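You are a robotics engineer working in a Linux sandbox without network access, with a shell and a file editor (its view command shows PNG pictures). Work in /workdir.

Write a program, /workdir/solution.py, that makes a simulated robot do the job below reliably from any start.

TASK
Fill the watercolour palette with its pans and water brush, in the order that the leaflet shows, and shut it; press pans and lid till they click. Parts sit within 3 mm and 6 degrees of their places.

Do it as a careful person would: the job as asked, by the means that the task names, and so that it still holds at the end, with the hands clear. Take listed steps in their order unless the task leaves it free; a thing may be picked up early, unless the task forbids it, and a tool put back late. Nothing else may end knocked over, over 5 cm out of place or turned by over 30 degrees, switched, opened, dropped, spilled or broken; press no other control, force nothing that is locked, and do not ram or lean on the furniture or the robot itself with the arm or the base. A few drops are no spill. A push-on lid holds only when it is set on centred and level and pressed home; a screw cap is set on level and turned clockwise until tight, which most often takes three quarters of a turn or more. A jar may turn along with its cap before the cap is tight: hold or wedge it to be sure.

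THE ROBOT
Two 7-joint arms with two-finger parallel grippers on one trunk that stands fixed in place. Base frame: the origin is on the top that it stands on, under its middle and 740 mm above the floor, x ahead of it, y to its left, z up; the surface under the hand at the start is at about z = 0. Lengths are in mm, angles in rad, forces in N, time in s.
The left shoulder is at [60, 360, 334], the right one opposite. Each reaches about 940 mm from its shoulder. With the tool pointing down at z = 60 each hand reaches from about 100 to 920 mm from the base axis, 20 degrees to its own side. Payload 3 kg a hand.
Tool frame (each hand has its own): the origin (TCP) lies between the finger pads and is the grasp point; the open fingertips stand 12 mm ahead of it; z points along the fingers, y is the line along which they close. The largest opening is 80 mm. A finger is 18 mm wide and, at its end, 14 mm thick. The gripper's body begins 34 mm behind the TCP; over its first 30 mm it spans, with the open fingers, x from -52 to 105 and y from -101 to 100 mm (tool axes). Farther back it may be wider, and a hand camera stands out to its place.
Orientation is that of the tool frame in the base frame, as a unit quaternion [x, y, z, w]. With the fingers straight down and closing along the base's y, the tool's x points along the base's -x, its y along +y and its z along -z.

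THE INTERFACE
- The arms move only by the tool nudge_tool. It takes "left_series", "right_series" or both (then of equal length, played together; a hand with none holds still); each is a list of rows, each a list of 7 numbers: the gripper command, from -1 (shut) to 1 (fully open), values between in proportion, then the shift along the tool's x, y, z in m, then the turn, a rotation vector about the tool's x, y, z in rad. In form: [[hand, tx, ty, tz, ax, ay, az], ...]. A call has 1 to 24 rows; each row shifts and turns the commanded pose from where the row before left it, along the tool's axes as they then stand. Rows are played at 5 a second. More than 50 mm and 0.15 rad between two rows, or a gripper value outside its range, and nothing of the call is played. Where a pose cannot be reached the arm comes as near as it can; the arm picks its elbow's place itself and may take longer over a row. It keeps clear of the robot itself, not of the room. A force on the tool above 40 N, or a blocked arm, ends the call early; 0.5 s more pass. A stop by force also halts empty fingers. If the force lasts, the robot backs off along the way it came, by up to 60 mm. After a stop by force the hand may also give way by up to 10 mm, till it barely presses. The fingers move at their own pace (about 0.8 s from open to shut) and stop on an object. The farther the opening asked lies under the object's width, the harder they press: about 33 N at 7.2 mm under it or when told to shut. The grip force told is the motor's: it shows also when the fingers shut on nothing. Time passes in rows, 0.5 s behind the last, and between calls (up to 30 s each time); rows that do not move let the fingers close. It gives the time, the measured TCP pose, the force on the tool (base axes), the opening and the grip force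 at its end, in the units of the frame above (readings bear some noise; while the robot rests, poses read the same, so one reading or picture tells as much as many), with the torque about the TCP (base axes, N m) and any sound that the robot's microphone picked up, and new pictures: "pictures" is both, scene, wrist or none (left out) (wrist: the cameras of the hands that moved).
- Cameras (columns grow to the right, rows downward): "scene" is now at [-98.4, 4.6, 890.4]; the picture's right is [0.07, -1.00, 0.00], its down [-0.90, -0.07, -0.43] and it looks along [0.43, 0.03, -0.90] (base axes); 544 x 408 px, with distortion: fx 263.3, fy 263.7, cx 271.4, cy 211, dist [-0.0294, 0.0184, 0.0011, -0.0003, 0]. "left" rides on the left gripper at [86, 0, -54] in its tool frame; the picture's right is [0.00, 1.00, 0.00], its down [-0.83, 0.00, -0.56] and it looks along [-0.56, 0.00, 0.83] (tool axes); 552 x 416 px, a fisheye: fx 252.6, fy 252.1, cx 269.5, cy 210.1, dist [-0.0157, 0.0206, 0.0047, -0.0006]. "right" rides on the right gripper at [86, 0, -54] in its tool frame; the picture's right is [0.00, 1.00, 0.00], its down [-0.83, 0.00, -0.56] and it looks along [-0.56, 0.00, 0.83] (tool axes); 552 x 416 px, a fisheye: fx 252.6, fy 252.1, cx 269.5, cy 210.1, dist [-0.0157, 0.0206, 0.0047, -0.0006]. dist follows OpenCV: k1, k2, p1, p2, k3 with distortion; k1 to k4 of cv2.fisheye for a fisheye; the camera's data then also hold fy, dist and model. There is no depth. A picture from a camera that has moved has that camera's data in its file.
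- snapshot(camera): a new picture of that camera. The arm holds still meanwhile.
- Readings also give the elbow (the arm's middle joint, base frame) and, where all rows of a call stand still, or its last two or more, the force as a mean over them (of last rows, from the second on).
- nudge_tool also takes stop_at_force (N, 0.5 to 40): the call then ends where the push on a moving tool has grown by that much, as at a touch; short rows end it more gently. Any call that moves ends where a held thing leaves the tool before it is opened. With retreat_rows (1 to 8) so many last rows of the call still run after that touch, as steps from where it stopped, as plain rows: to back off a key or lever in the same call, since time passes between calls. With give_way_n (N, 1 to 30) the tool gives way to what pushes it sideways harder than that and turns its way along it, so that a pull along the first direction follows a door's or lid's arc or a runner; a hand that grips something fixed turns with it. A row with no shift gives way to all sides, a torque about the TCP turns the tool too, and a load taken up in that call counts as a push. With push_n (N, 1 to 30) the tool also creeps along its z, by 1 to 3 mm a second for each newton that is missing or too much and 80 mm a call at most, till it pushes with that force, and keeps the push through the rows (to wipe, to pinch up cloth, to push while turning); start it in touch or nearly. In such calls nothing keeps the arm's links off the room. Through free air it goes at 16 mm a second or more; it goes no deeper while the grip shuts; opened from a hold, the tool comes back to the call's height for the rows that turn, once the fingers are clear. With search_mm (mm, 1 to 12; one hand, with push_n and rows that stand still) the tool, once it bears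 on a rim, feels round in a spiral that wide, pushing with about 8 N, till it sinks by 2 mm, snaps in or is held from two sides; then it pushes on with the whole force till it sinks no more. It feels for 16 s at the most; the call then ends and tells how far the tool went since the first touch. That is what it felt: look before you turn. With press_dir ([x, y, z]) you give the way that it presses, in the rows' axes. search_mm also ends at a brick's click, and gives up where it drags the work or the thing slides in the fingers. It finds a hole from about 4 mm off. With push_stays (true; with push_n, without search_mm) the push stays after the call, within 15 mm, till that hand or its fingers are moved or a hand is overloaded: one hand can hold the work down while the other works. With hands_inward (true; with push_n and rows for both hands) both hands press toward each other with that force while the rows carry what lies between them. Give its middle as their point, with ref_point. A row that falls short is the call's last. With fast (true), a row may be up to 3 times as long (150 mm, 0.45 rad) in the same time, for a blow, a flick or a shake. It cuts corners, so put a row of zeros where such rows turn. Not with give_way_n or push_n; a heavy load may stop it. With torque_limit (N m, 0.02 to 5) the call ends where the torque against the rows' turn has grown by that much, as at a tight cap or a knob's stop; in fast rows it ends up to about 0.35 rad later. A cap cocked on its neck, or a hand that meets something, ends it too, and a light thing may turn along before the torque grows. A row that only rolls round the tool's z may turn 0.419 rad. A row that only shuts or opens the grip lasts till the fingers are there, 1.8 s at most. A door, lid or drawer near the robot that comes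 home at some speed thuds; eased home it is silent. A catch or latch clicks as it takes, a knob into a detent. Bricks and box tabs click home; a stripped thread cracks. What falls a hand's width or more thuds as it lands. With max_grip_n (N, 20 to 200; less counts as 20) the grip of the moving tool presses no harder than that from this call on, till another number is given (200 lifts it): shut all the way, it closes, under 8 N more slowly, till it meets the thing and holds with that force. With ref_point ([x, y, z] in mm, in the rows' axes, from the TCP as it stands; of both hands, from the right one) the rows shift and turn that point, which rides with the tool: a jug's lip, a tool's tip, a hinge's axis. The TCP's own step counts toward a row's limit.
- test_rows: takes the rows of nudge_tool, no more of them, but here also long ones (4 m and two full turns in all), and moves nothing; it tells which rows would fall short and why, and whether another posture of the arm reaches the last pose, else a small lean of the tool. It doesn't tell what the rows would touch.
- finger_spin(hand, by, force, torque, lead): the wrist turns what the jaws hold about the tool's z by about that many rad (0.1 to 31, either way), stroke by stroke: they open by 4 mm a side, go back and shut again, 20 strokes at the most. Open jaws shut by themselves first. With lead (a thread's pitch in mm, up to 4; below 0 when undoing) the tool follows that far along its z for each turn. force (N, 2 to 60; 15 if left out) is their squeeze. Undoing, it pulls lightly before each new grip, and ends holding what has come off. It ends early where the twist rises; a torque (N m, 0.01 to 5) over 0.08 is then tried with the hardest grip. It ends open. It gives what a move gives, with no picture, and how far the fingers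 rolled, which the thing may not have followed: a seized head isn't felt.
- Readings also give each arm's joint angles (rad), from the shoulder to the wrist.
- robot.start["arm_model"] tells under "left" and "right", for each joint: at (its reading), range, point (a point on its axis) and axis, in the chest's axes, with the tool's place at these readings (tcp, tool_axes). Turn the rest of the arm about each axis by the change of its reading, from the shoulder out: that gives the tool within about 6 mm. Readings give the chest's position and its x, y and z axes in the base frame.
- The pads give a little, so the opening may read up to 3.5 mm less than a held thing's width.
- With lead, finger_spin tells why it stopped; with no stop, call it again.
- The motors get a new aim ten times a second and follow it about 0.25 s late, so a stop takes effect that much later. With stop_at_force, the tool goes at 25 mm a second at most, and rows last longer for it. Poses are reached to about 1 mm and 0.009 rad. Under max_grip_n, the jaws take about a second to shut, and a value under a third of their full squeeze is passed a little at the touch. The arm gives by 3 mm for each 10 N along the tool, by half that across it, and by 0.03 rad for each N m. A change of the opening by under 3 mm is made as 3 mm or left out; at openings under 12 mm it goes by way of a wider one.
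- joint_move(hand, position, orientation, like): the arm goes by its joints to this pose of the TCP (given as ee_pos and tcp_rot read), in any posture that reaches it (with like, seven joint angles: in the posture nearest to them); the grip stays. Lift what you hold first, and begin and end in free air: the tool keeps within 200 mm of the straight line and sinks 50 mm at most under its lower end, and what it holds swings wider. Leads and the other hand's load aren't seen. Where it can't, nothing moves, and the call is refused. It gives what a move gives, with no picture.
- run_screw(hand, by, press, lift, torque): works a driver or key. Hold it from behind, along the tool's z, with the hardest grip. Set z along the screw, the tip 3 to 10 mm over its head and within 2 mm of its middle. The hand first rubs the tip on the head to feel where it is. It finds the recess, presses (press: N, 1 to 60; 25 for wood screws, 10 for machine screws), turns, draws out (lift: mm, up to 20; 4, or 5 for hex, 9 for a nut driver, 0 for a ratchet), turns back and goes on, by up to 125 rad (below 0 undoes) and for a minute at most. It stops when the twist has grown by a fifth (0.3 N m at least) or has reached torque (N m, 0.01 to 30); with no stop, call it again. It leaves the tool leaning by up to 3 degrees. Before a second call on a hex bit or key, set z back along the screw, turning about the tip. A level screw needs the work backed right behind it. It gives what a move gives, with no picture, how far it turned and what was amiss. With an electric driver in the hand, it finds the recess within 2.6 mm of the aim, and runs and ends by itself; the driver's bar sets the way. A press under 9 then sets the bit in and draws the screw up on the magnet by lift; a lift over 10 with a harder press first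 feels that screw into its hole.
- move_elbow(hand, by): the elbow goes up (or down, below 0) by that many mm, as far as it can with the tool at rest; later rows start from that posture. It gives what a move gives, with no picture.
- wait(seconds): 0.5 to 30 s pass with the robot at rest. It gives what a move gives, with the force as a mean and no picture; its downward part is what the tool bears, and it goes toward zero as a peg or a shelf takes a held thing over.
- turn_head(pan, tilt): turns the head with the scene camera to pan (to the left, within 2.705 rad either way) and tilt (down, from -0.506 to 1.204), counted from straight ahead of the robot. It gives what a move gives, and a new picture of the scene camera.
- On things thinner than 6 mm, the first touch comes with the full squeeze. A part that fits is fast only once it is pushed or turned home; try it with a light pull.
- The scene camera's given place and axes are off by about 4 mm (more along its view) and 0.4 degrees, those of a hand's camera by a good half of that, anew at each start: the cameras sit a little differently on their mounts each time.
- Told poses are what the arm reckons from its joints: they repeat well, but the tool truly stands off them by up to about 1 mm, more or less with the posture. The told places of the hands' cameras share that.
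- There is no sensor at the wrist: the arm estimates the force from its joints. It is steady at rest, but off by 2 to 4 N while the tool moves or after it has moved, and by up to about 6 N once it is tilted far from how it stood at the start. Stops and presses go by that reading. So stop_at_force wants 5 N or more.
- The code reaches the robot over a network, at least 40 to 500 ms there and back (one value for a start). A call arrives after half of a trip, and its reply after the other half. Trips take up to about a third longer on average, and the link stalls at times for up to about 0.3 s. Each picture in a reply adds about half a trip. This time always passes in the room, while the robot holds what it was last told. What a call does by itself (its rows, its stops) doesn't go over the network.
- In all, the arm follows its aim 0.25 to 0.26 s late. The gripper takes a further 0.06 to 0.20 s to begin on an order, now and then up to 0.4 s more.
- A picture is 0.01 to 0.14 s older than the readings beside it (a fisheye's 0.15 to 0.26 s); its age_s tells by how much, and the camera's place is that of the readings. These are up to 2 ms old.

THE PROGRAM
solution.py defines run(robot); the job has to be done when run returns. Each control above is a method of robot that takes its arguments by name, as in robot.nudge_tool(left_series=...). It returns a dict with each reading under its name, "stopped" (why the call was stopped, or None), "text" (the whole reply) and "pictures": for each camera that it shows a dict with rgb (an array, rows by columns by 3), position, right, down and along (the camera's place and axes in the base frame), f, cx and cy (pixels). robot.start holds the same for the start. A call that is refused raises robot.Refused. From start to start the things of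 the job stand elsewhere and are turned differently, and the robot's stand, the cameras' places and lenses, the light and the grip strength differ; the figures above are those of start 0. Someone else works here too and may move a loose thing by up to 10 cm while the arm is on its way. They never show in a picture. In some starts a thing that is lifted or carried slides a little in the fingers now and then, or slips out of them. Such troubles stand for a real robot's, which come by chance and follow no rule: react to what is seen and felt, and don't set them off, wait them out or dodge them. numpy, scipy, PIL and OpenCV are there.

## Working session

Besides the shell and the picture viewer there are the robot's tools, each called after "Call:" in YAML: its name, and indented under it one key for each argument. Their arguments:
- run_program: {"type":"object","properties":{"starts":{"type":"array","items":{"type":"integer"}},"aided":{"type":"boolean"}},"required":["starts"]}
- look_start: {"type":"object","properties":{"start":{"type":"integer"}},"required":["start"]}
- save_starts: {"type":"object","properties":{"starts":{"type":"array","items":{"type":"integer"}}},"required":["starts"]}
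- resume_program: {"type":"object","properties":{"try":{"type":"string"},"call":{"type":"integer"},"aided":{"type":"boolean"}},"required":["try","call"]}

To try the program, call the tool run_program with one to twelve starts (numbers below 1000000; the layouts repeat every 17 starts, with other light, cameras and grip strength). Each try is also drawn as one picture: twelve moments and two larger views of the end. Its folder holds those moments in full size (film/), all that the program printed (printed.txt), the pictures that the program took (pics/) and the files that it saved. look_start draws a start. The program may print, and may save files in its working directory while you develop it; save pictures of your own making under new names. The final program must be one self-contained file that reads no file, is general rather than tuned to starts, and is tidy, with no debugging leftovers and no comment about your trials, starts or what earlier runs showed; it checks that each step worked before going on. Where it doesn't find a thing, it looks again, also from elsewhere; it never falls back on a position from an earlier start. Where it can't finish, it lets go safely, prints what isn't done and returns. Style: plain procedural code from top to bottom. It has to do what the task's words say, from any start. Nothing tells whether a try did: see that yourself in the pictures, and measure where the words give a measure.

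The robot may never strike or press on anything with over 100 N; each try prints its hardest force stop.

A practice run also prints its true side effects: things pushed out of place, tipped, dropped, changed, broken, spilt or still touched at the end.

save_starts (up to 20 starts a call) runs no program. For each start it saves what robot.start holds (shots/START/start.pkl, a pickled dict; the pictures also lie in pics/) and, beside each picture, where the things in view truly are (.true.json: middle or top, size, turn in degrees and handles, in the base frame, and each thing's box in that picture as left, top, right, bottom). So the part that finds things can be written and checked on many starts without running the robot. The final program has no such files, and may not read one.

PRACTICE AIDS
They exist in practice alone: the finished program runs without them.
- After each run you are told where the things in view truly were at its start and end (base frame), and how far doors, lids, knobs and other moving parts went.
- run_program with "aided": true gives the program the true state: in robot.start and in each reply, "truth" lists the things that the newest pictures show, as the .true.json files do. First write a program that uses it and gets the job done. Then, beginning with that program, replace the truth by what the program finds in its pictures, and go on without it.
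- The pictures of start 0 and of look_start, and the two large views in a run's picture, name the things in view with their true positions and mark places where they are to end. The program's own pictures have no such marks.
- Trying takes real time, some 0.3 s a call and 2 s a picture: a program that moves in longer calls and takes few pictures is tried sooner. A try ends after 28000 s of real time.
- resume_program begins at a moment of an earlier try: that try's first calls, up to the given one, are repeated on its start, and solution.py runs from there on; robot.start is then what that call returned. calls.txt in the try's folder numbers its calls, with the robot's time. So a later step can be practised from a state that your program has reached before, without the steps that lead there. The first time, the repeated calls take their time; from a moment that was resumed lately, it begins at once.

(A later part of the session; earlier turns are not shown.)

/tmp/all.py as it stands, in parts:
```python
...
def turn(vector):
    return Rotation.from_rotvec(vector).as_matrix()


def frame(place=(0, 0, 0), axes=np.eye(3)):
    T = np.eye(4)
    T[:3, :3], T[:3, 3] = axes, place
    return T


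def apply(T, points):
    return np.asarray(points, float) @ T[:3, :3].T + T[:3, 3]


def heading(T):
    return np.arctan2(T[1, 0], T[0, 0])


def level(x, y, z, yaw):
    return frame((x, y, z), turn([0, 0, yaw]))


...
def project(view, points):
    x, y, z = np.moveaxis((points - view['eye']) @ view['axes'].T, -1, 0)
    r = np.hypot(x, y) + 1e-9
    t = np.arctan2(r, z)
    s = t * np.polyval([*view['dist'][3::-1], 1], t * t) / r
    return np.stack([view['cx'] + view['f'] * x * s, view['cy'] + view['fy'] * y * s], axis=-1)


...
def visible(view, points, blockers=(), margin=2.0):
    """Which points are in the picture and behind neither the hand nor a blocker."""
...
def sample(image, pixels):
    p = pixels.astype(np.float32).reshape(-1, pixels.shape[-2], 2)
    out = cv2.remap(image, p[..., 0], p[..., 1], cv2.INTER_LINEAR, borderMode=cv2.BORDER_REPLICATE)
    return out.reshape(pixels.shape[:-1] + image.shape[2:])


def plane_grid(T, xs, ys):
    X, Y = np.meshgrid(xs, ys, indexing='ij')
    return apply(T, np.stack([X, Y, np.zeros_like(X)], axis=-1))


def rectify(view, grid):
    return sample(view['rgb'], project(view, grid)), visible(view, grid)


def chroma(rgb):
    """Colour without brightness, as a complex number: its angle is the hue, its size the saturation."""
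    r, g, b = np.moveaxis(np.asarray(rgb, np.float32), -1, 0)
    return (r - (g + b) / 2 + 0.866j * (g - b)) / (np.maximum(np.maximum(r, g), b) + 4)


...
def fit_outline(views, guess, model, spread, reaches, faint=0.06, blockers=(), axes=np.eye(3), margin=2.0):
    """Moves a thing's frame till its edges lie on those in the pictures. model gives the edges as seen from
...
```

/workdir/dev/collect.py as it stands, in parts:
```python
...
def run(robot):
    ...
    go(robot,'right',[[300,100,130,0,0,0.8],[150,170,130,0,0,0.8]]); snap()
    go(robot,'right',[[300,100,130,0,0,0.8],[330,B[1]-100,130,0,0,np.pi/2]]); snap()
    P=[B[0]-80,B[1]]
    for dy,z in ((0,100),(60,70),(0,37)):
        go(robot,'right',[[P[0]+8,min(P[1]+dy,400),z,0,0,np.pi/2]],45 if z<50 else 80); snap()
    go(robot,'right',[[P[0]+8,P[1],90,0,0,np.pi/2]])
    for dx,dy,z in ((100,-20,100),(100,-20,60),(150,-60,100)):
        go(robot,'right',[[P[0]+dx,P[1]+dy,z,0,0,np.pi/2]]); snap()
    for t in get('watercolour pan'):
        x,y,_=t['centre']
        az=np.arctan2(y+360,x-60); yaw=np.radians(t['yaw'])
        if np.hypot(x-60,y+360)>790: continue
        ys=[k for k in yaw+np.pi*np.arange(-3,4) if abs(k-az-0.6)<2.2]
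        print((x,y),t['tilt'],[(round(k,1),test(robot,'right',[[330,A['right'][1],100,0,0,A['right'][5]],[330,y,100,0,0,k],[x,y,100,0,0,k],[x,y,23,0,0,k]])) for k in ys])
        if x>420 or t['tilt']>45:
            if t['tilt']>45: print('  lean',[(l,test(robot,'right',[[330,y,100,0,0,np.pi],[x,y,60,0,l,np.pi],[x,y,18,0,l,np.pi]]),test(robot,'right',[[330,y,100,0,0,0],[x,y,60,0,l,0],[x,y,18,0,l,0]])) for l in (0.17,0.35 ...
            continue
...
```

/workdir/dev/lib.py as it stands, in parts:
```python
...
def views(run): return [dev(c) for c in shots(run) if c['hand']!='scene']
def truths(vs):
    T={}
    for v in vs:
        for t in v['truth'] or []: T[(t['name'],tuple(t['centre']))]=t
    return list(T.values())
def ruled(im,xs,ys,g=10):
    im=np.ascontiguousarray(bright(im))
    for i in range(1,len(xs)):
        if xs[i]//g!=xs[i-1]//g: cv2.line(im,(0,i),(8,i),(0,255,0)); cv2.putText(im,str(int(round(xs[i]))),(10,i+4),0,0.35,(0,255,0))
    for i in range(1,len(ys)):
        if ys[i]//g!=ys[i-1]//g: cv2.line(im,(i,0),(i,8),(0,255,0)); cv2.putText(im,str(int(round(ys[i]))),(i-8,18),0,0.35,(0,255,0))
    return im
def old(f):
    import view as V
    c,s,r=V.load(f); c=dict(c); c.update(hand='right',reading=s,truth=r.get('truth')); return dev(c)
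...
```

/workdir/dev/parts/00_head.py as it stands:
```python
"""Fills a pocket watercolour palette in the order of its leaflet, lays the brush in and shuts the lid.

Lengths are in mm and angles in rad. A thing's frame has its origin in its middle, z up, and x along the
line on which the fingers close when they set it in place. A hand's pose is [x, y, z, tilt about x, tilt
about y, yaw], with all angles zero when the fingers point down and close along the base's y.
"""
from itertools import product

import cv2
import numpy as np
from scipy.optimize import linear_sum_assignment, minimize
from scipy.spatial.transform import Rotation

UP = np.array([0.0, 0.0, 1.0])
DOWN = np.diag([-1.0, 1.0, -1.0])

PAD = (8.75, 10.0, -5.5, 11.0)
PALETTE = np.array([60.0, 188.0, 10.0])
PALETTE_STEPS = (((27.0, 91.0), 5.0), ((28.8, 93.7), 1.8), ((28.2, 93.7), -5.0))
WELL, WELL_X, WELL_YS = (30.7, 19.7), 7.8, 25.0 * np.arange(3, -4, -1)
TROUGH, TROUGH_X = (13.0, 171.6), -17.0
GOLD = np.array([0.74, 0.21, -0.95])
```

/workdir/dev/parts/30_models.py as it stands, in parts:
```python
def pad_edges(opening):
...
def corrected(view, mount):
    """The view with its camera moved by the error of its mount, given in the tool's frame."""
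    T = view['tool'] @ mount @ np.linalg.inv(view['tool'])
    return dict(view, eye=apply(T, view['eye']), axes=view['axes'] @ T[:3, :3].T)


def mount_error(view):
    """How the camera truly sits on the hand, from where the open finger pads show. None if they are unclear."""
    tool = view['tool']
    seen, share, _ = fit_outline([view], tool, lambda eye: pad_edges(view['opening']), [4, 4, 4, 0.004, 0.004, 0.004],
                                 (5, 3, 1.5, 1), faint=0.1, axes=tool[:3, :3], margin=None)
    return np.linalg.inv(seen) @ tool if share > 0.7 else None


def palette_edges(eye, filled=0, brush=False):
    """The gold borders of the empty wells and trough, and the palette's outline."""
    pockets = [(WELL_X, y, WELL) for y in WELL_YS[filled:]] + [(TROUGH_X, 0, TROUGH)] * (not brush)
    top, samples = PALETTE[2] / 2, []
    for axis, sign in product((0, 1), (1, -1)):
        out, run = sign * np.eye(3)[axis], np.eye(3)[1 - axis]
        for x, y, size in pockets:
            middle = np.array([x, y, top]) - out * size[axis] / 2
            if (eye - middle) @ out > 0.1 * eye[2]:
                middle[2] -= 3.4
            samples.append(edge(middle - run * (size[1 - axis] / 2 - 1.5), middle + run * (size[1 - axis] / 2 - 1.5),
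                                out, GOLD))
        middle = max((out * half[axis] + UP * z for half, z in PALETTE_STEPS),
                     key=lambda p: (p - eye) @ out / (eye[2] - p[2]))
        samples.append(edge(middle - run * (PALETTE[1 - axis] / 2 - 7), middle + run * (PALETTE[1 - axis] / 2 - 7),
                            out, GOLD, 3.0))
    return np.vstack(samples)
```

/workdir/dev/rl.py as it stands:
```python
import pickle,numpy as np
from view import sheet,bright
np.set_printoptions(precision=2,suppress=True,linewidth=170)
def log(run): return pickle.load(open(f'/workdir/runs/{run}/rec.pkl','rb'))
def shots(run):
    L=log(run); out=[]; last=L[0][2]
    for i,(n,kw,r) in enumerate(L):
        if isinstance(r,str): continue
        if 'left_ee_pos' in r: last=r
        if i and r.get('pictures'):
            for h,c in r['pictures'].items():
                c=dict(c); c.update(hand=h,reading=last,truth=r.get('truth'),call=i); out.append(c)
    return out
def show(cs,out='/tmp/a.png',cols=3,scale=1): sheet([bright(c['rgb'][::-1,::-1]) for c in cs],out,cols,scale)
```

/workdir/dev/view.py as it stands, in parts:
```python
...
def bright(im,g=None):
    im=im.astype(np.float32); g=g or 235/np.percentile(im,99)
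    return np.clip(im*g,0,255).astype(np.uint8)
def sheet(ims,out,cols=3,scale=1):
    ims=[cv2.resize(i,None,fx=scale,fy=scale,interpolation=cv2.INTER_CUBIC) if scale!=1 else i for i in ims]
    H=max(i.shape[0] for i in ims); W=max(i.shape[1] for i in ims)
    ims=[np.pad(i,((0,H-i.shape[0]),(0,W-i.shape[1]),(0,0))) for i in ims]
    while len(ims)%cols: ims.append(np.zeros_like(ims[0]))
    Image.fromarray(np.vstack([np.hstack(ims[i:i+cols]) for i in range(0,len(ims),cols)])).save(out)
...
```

View /tmp/a.png

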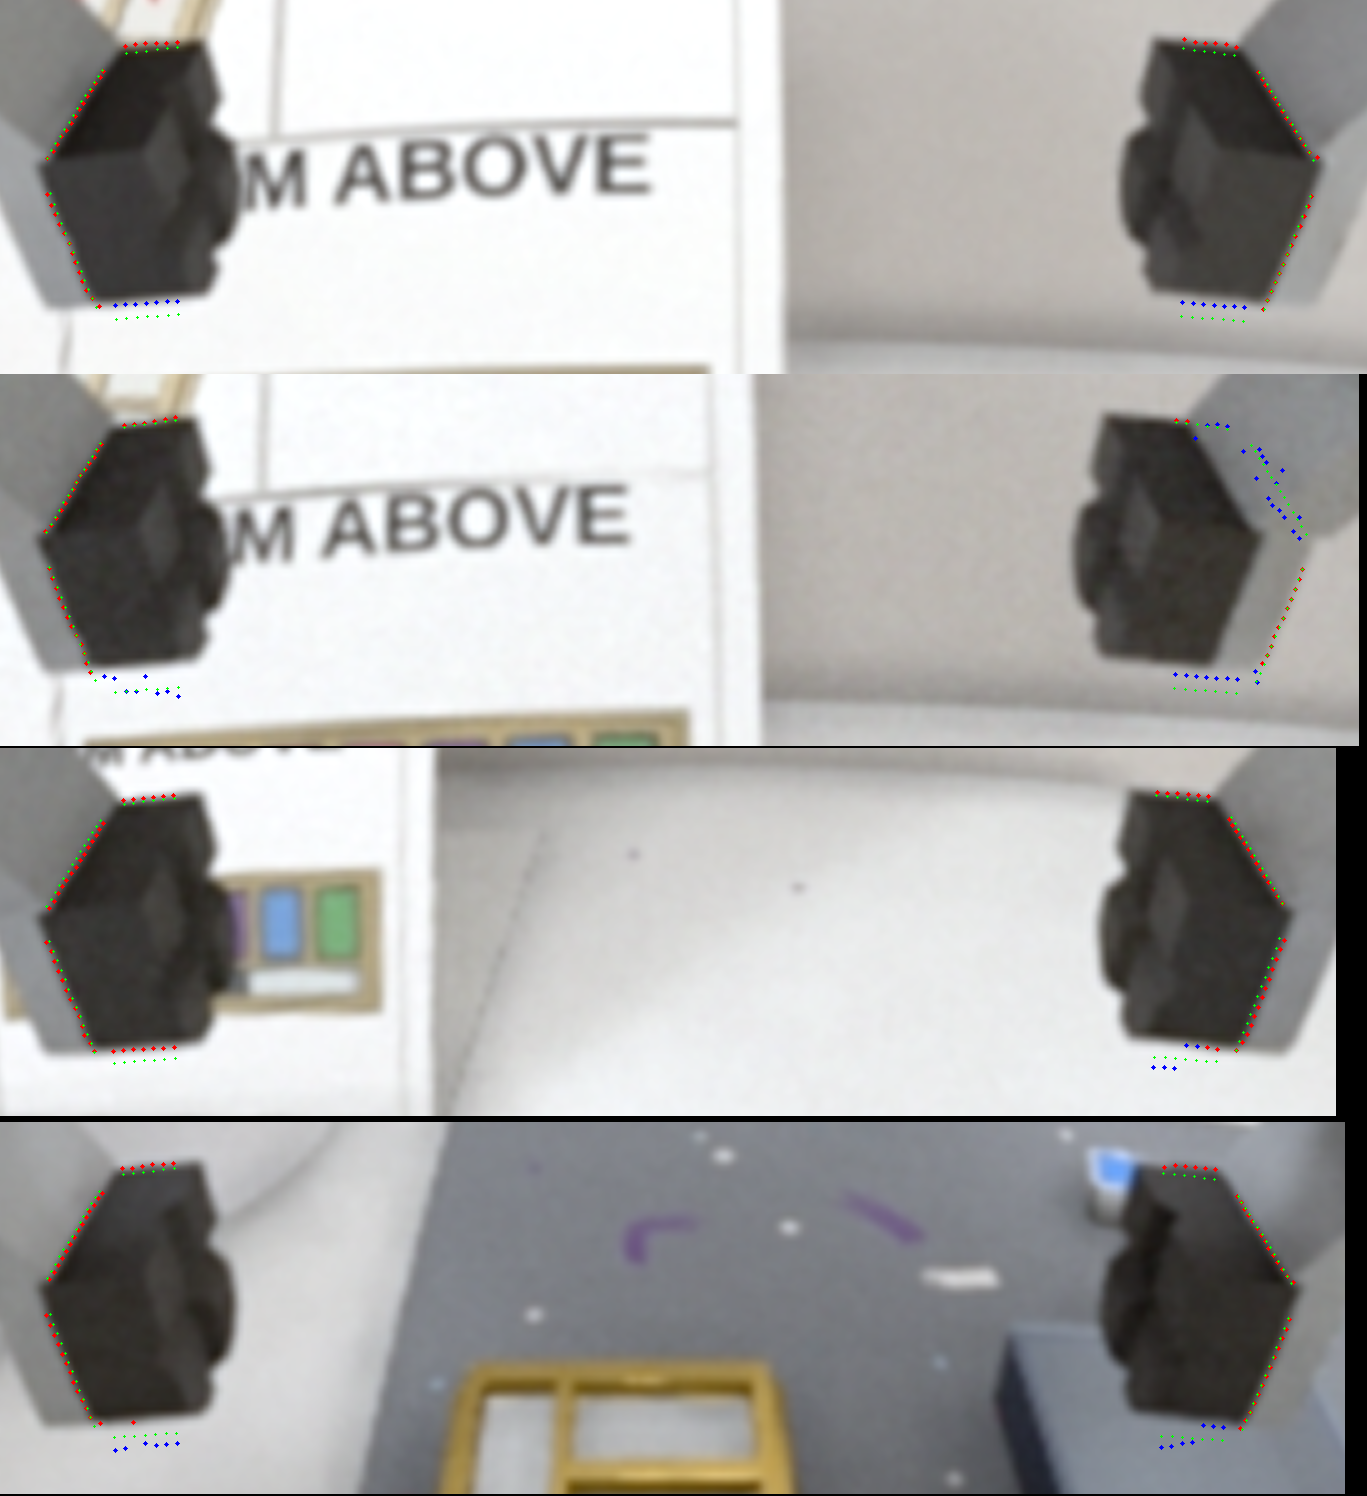

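```bash
cd /workdir/dev; python3 - <<'E'
s=open('parts/30_models.py').read()
a=s.index("    seen, share, _ = fit_outline([view], tool"); b=s.index("def palette_edges")
s=s[:a]+'''    edges, along, right = pad_edges(view['opening']), view['axes'][2], view['axes'][0]
    fits = [fit_outline([view], frame(tool[:3, 3] + a * along + b * right, tool[:3, :3]), lambda eye: edges,
                        [5, 5, 5, 0.003, 0.003, 0.003], (4, 2.5, 1.5, 1), faint=0.1, axes=tool[:3, :3], margin=None)
            for a, b in ((0, 0), (5, 0), (-5, 0), (2, 3), (2, -3))]
    seen, share, _ = max(fits, key=lambda fit: fit[1])
    return np.linalg.inv(seen) @ tool if share > 0.75 else None


'''+s[b:]
open('parts/30_models.py','w').write(s)
E
cat > t1.py <<'E'
import lib
from lib import *
import sys
D={s:views(f'009_start{s}') for s in (2,6,13,10,16,3)}
for pad in [(8.75,10,-5.5,9.3),(8.75,10,-5.,9.8),(8.75,10.3,-5.,9.8),(9,10.3,-4.6,10.3)]:
  lib.PAD=pad; E=[]; print(pad)
  for s,vs in D.items():
    P=[t for t in truths(vs) if t['name']=='watercolour palette'][0]['centre']
    ms=[mount_error(v) for v in vs[:5]]
    good=np.array([m[:3,3] for m in ms if m is not None])
    m=frame(np.median(good,0),Rotation.from_matrix([m[:3,:3] for m in ms if m is not None]).mean().as_matrix())
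    out=[]
    for sel in ([0,1,2],[7,8,9]):
        T,q,n=fit_outline([corrected(vs[k],m) for k in sel],level(*P,0),palette_edges,[5,5,5,0.01,0.01,0.05],(4,2,1,1))
        out+=[T[:3,3]-P,round(heading(T)*1000,1),round(q,2)]
    E.append(out[3])
    print(s,len(good),m[:3,3],good.std(0),Rotation.from_matrix(m[:3,:3]).as_rotvec()*1000,*out)
  print(np.mean(E,0),np.std(E,0))
E
time python3 t1.py
```

```text
(8.75, 10, -5.5, 9.3)
2 5 [ 0.86 -0.91 -1.46] [0.18 0.24 0.24] [-0.81  0.06  0.67] [-1.97  0.3  -0.43] 6.2 0.71 [ 0.8  -0.26  0.03] 5.4 0.88
6 5 [ 1.94  0.09 -2.96] [0.26 0.22 0.24] [ 2.06  0.1  -1.68] [-2.05  0.82 -0.32] 0.7 0.79 [ 0.09 -0.03  0.41] -2.4 0.89
13 5 [ 0.85  1.5  -3.82] [0.15 0.22 0.41] [-0.78  0.07  0.64] [-1.58 -1.08 -0.68] -0.1 0.85 [ 0.15 -0.42  0.31] -1.2 0.89
10 3 [ 5.11 -2.52 -5.71] [0.27 0.15 0.18] [0.02 0.09 0.02] [-0.76  0.54  2.5 ] 0.3 0.88 [ 1.63 -0.43  1.15] 0.2 0.94
16 5 [ 2.2  -1.46 -3.31] [0.2  0.31 0.36] [-0.28  0.07  0.23] [-1.71  0.64  0.78] 6.8 0.63 [-0.38 -1.14  0.51] 3.6 0.81
3 5 [ 2.08  0.72 -2.77] [0.3  0.1  0.16] [-0.14  0.05  0.11] [-0.85  0.59  1.11] 0.9 0.88 [1.2  0.15 1.38] -1.4 0.93
[ 0.58 -0.35  0.63] [0.69 0.41 0.48]
(8.75, 10, -5.0, 9.8)
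2 5 [ 0.85 -0.91 -0.96] [0.17 0.24 0.24] [-0.82  0.06  0.67] [-1.97  0.3  -0.91] 6.2 0.71 [ 0.8  -0.26 -0.47] 5.4 0.88
6 5 [ 1.94  0.09 -2.46] [0.26 0.22 0.24] [ 2.05  0.1  -1.68] [-2.04  0.82 -0.81] 0.7 0.79 [ 0.09 -0.03 -0.09] -2.4 0.9
13 5 [ 0.85  1.5  -3.32] [0.15 0.22 0.41] [-0.78  0.07  0.65] [-1.59 -1.09 -1.18] -0.1 0.85 [ 0.15 -0.42 -0.18] -1.2 0.89
10 4 [ 5.28 -2.44 -5.02] [0.36 0.13 0.23] [ 0.48  0.11 -0.36] [-0.99  0.52  1.68] 0.5 0.87 [ 1.57 -0.61  0.46] 0.6 0.94
16 5 [ 2.19 -1.47 -2.82] [0.2  0.31 0.36] [-0.27  0.08  0.22] [-1.71  0.63  0.34] 6.7 0.63 [-0.38 -1.13 -0.  ] 3.6 0.81
3 5 [ 2.08  0.72 -2.27] [0.29 0.1  0.16] [-0.14  0.05  0.1 ] [-0.85  0.58  0.61] 0.9 0.88 [1.21 0.15 0.88] -1.4 0.93
[ 0.57 -0.38  0.1 ] [0.68 0.42 0.45]
(8.75, 10.3, -5.0, 9.8)
2 5 [ 1.28 -0.91 -1.29] [0.18 0.25 0.24] [-0.87  0.03  0.72] [-2.38  0.31 -0.58] 6.2 0.71 [ 0.79 -0.68 -0.14] 5.4 0.88
6 5 [ 2.36  0.1  -2.79] [0.27 0.22 0.24] [ 2.23  0.07 -1.79] [-2.49  0.77 -0.49] 0.8 0.79 [ 0.1  -0.44  0.25] -2.3 0.9
13 5 [ 1.26  1.51 -3.68] [0.15 0.22 0.41] [-0.92  0.05  0.72] [-1.98 -1.02 -0.82] -0.2 0.85 [ 0.13 -0.81  0.15] -1.3 0.89
10 3 [ 5.54 -2.53 -5.57] [0.27 0.14 0.19] [0.05 0.06 0.02] [-1.18  0.52  2.34] 0.3 0.88 [ 1.64 -0.86  1.01] 0.2 0.94
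16 5 [ 2.63 -1.47 -3.15] [0.2  0.31 0.36] [-0.18  0.04  0.2 ] [-2.15  0.61  0.66] 6.8 0.63 [-0.37 -1.58  0.34] 3.7 0.82
3 5 [ 2.52  0.73 -2.61] [0.29 0.1  0.16] [-0.09  0.03  0.07] [-1.27  0.57  0.94] 0.9 0.89 [ 1.2  -0.28  1.21] -1.5 0.93
[ 0.58 -0.78  0.47] [0.69 0.41 0.48]
(9, 10.3, -4.6, 10.3)
2 5 [ 1.6  -0.9  -0.86] [0.18 0.24 0.24] [-0.84  0.12  0.68] [-2.72  0.3  -1.01] 6.2 0.71 [ 0.78 -1.01 -0.57] 5.4 0.88
6 5 [ 2.71  0.08 -2.37] [0.26 0.22 0.24] [ 2.12  0.13 -1.72] [-2.83  0.78 -0.9 ] 0.7 0.79 [ 0.1  -0.8  -0.17] -2.4 0.9
13 5 [ 1.62  1.51 -3.26] [0.14 0.22 0.41] [-0.76  0.11  0.64] [-2.36 -1.09 -1.25] -0.1 0.85 [ 0.14 -1.19 -0.25] -1.1 0.89
10 5 [ 5.89 -2.4  -4.83] [0.34 0.18 0.21] [ 0.63  0.16 -0.52] [-1.63  0.53  1.44] 0.7 0.87 [ 1.52 -1.21  0.23] 0.7 0.94
16 5 [ 2.97 -1.5  -2.74] [0.21 0.32 0.36] [-0.24  0.12  0.2 ] [-2.51  0.59  0.27] 6.7 0.63 [-0.35 -1.92 -0.07] 3.7 0.81
3 5 [ 2.84  0.74 -2.18] [0.3  0.11 0.16] [-0.1   0.11  0.08] [-1.62  0.57  0.52] 0.8 0.89 [ 1.2  -0.61  0.79] -1.4 0.93
[ 0.57 -1.12 -0.01] [0.65 0.42 0.43]
real	0m5.126s
user	0m4.999s
sys	0m0.291s
```

```bash
cd /workdir/dev; sed -i 's/^PAD = .*/PAD = (8.75, 9.8, -5.0, 9.8)/' parts/00_head.py; cat >> lib.py <<'E'
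def cviews(run):
    vs=views(run); out={}
    for h in ('left','right'):
        ms=[m for m in (mount_error(v) for v in [v for v in vs if v['hand']==h and v['opening']>79][:4]) if m is not None]
        out[h]=frame(np.median([m[:3,3] for m in ms],0)) if ms else np.eye(4)
    return [corrected(v,out[v['hand']]) for v in vs]
E
python3 - <<'E'
from lib import *
import matplotlib; matplotlib.use('Agg'); import matplotlib.pyplot as plt
fig,ax=plt.subplots(1,2,figsize=(16,7))
for s in (2,6,13,10,16,3):
    vs=cviews(f'009_start{s}')
    for v in vs:
        for t in v['truth']:
            if t['name']!='watercolour pan' or t['tilt']>40: continue
            p=np.array([t['centre']])+[0,0,5.5]
            if not visible(v,p)[0]: continue
            c=sample(v['rgb'],project(v,p))[0]; z=chroma(c); d=np.linalg.norm(p-v['eye'])
            if d>380: continue
            ax[0].scatter(np.degrees(np.angle(z)),abs(z),color=np.clip(c/c.max(),0,1),s=15); ax[1].scatter(np.degrees(np.angle(z)),c.max()/np.percentile(v['rgb'],90),color=np.clip(c/c.max(),0,1),s=15)
for a in ax: a.grid()
plt.tight_layout(); plt.savefig('/tmp/a.png',dpi=80)
E
```

```text
Traceback (most recent call last):
  File "<stdin>", line 2, in <module>
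ModuleNotFoundError: No module named 'matplotlib'
```

View /tmp/a.png

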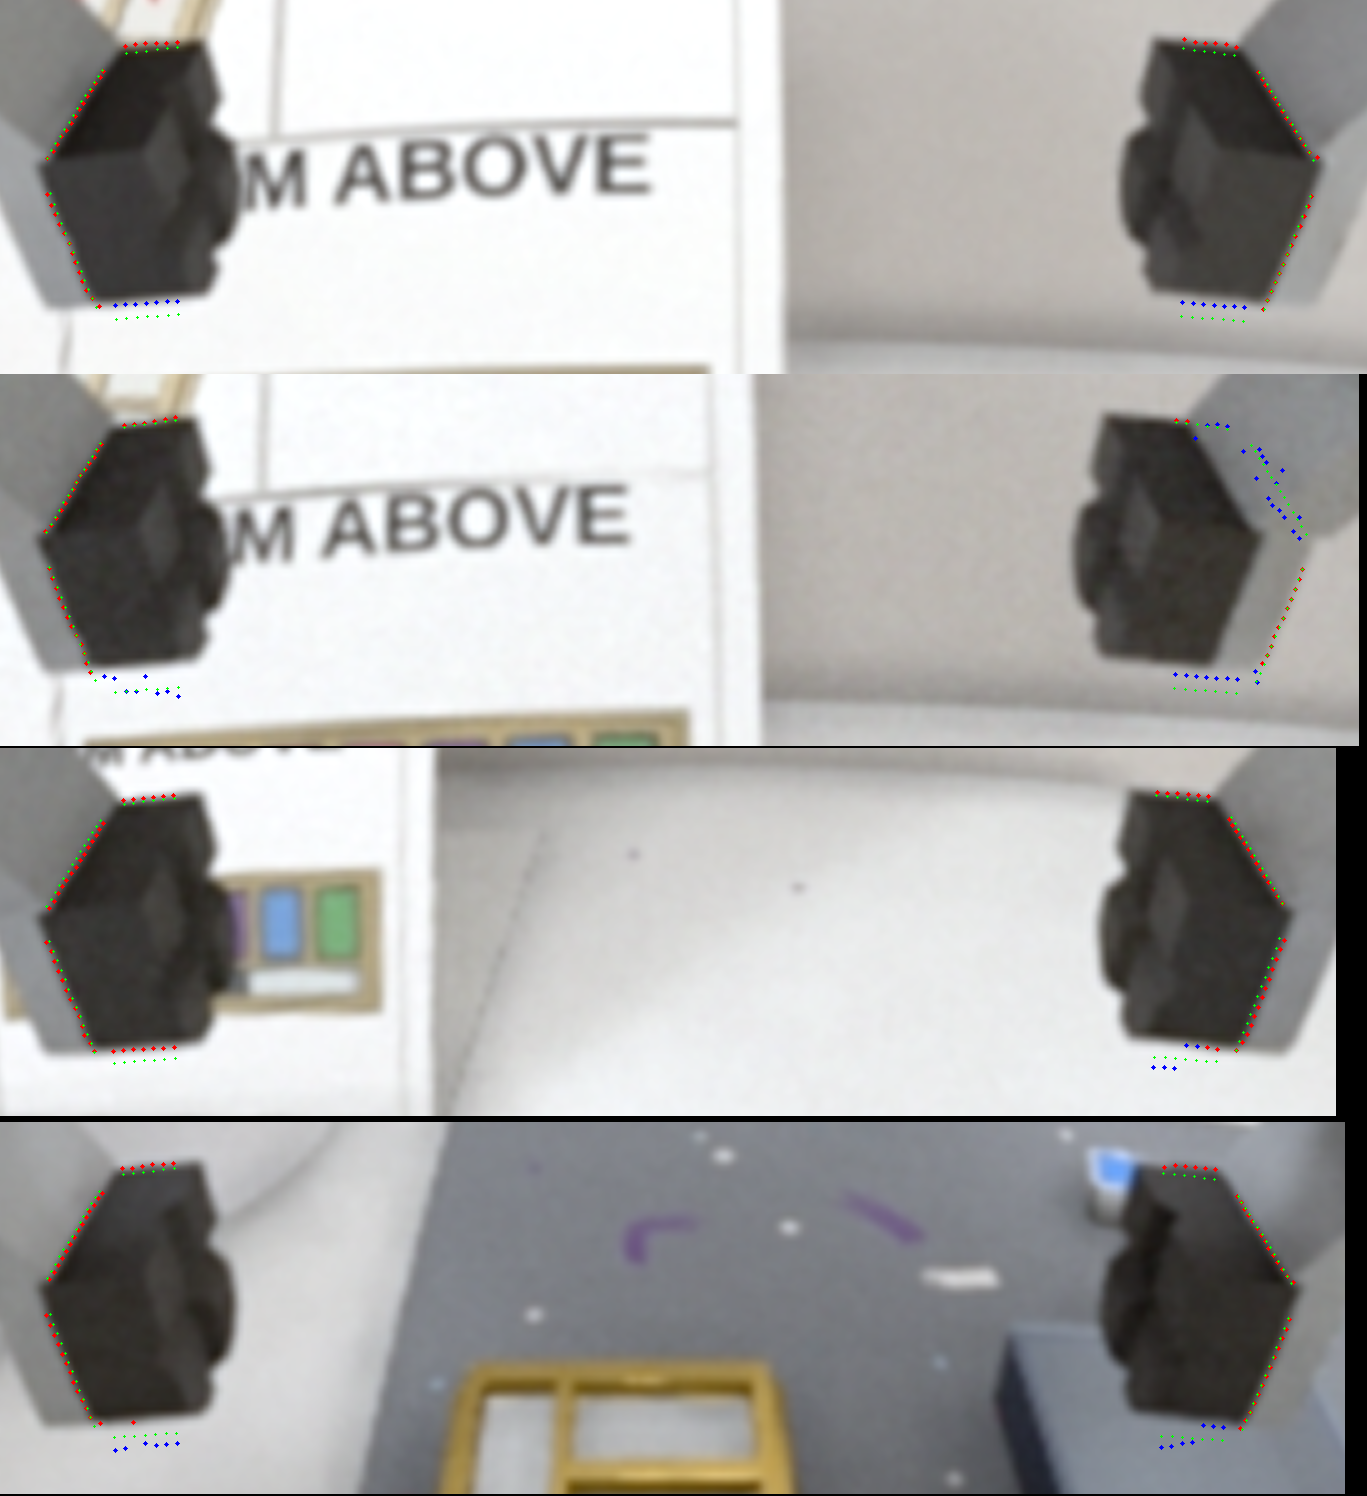

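```bash
cd /workdir/dev; python3 - <<'E'
from lib import *
R=[]
for s in (2,6,13,10,16,3):
    vs=cviews(f'009_start{s}')
    for v in vs:
        for t in v['truth']:
            if t['name']!='watercolour pan' or t['tilt']>40: continue
            p=np.array([t['centre']])+[0,0,5.5]
            if not visible(v,p)[0]: continue
            c=sample(v['rgb'],project(v,p))[0]; z=chroma(c); d=np.linalg.norm(p-v['eye'])
            if d>380 or abs(z)<0.15: continue
            R.append((np.degrees(np.angle(z)),abs(z),c.max()/np.percentile(v['rgb'],90)))
R=np.array(R); C=np.array([48,24,0,-28,-88,-145,115])
k=np.abs((R[:,:1]-C+180)%360-180).argmin(1)
for i in range(7):
    print(C[i],(k==i).sum(),*[np.percentile(R[k==i,j],[0,3,50,97,100]) for j in range(3)])
# leaflet rectified
ims=[]
for s,x0,yc in ((2,516,202),(10,518,348),(13,462,104)):
    vs=cviews(f'009_start{s}')
    a=np.arctan(0.51); T=frame((x0,yc,0),turn([0,a-np.pi/2,0]))
    xs=np.arange(190,-20,-0.8); ys=np.arange(230,-230,-0.8)
    for k in (1,4):
        im,ok=rectify(vs[k],plane_grid(T,xs,ys)); ims.append(ruled(im*(0.4+0.6*ok[...,None]),xs,ys,50))
sheet(ims,'/tmp/a.png',2,1.3)
E
```

```text
48 58 [47.37 47.8  49.44 51.49 51.57] [0.35 0.56 0.72 0.76 0.8 ] [0.49 0.51 1.02 1.45 1.6 ]
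24 39 [16.97 17.52 22.78 24.69 25.3 ] [0.17 0.24 0.69 0.72 0.72] [0.68 0.7  1.03 1.41 1.52]
0 55 [-0.72 -0.5   1.74  3.72  4.1 ] [0.53 0.55 0.73 0.79 0.8 ] [0.38 0.44 0.64 1.05 1.27]
-28 37 [-29.91 -29.8  -27.34 -21.29 -20.62] [0.19 0.27 0.47 0.52 0.55] [0.56 0.58 1.09 1.37 1.45]
-88 50 [-98.21 -96.74 -92.28 -86.97 -84.48] [0.39 0.41 0.5  0.54 0.55] [0.42 0.45 0.66 0.92 0.95]
-145 40 [-144.87 -144.47 -142.28 -140.53 -140.16] [0.49 0.5  0.57 0.6  0.61] [0.62 0.69 1.03 1.37 1.44]
115 40 [108.61 110.35 118.56 120.95 121.95] [0.34 0.36 0.5  0.56 0.58] [0.34 0.37 0.68 0.92 0.96]
```

View /tmp/a.png

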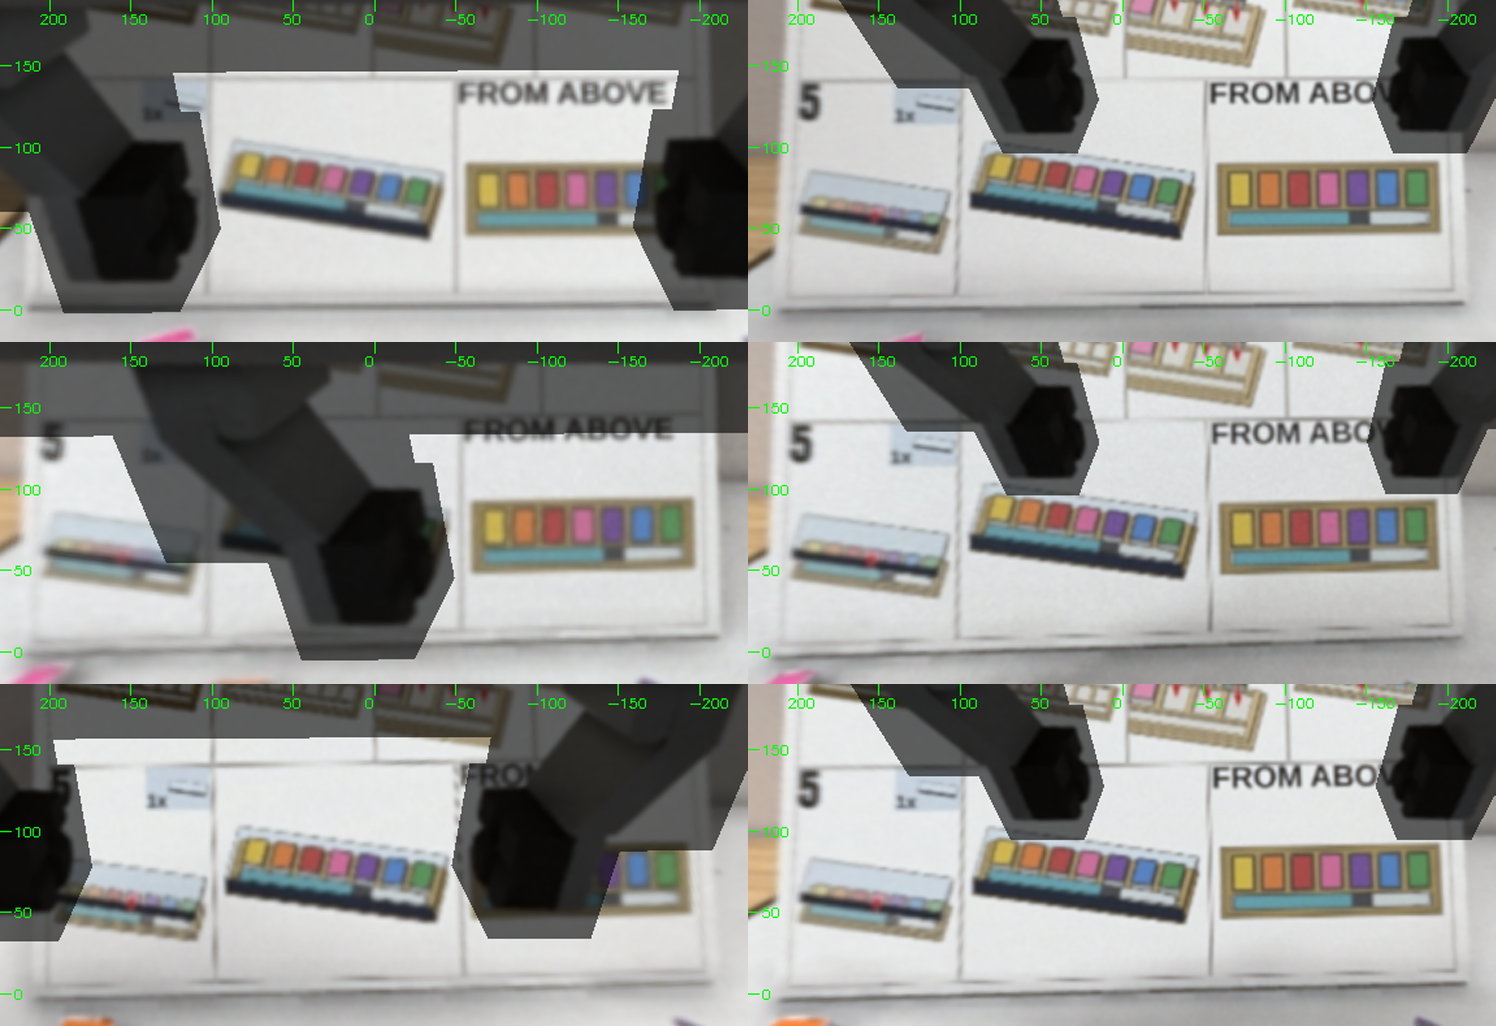

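```bash
cd /workdir/dev; python3 - <<'E'
from lib import *
ims=[]
for s in (2,13):
    vs=cviews(f'009_start{s}')
    for v in vs[14:22:2]:
        p=v['tool'][:3,3].copy(); p[2]=14
        u=project(v,p[None])[0].astype(int)
        im=v['rgb'][u[1]-35:u[1]+35,u[0]-48:u[0]+48][::-1,::-1]
        ims.append(cv2.resize(bright(im),None,fx=4,fy=4,interpolation=cv2.INTER_CUBIC))
for n in ('01_hover0','05_hover2','07_hover3','13_hover6'):
    v=old(f'../runs/006_start0/snap_{n}.pkl'); p=apply(v['tool'],[[0,0,10]]); u=project(v,p)[0].astype(int)
    im=v['rgb'][u[1]-35:u[1]+35,u[0]-48:u[0]+48][::-1,::-1]
    ims.append(cv2.resize(bright(im),None,fx=4,fy=4,interpolation=cv2.INTER_CUBIC))
sheet(ims,'/tmp/a.png',4)
a=cviews('009_start2'); b=cviews('009_start10')
ims=[a[10],a[11],a[12],b[11]]+[old(f'../runs/007_start0/snap_{n}.pkl') for n in ('03_brush','05_brush','10_lid','11_lid','14_lid')]
sheet([bright(v['rgb'][::-1,::-1]) for v in ims],'/tmp/b.png',3)
E
```

```text
(no output)
```

View /tmp/a.png

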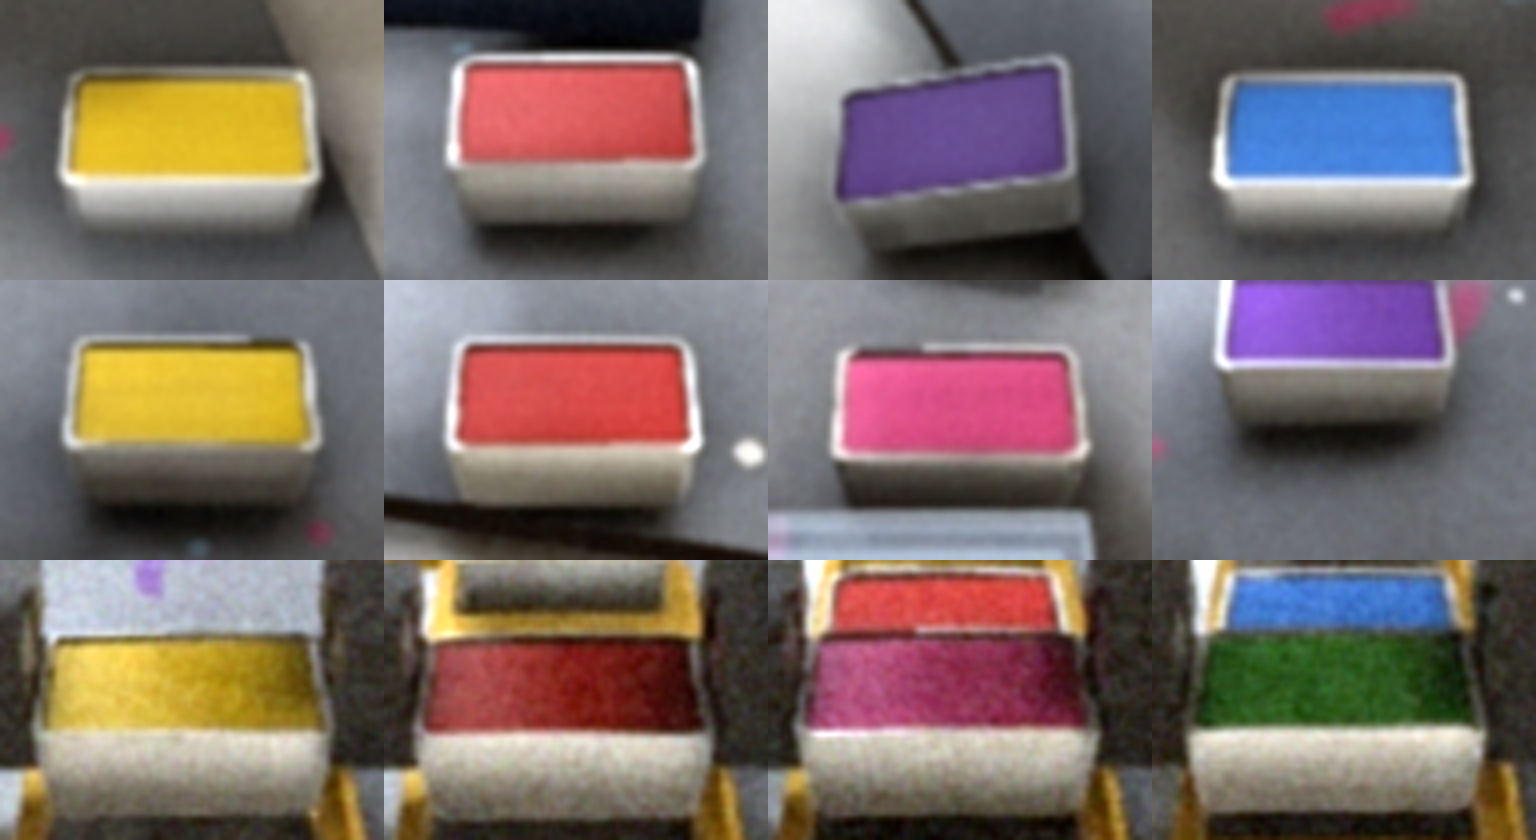

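View /tmp/b.png

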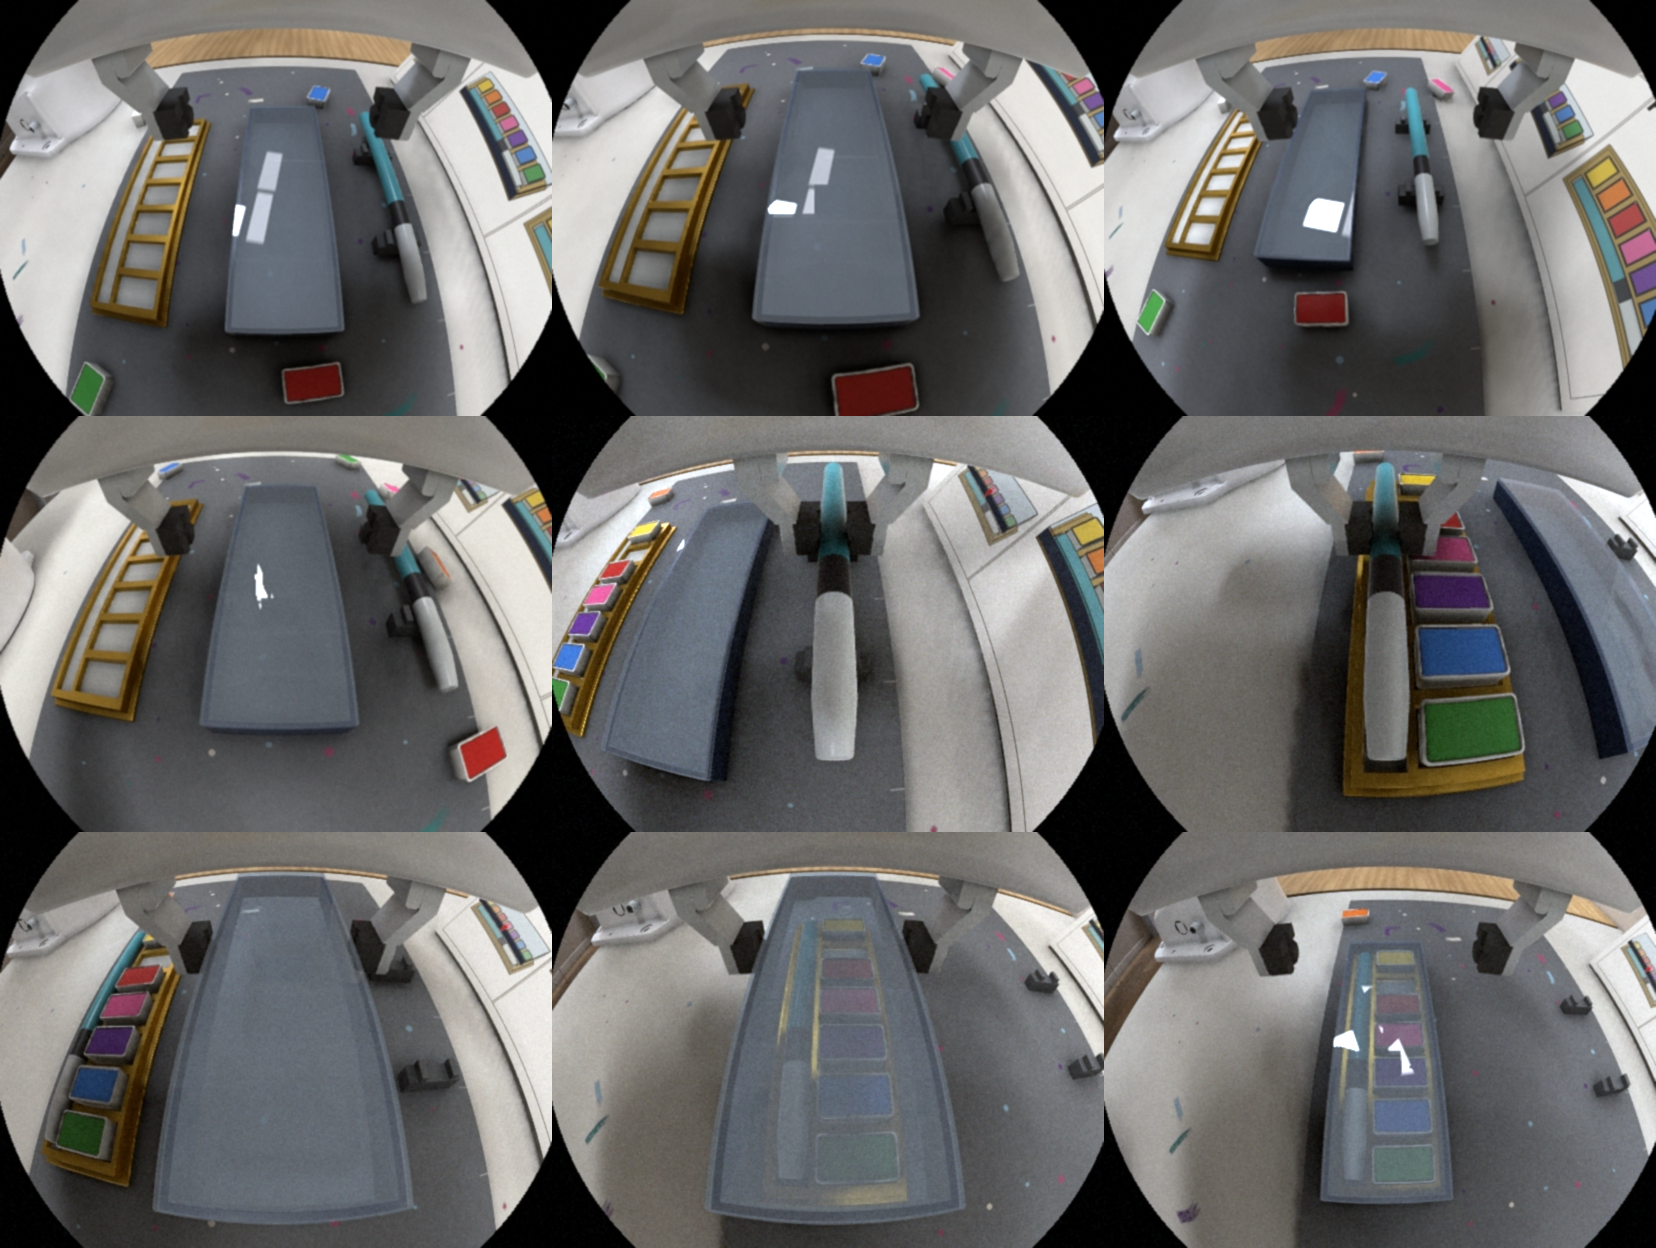

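```bash
cd /workdir/dev; python3 - <<'E'
from lib import *
v=old('../runs/002_start0/snap_17_top.pkl'); m=mount_error(v); print(m[:3,3]); v=corrected(v,m)
xs=np.arange(22,-22,-0.125); ys=np.arange(95,-95,-0.125)
ims=[ruled(rectify(v,plane_grid(level(436,140,24,0),xs,ys))[0],xs,ys)]
for n,z,x in (('03_brush',51.5,436),('06_brush',18,243.5)):
    v=corrected(old(f'../runs/007_start0/snap_{n}.pkl'),m)
    ims.append(ruled(rectify(v,plane_grid(level(x,140,z,0),xs,ys))[0],xs,ys))
sheet(ims,'/tmp/a.png',1)
E
```

```text
[ 0.19 -0.45 -3.3 ]
```

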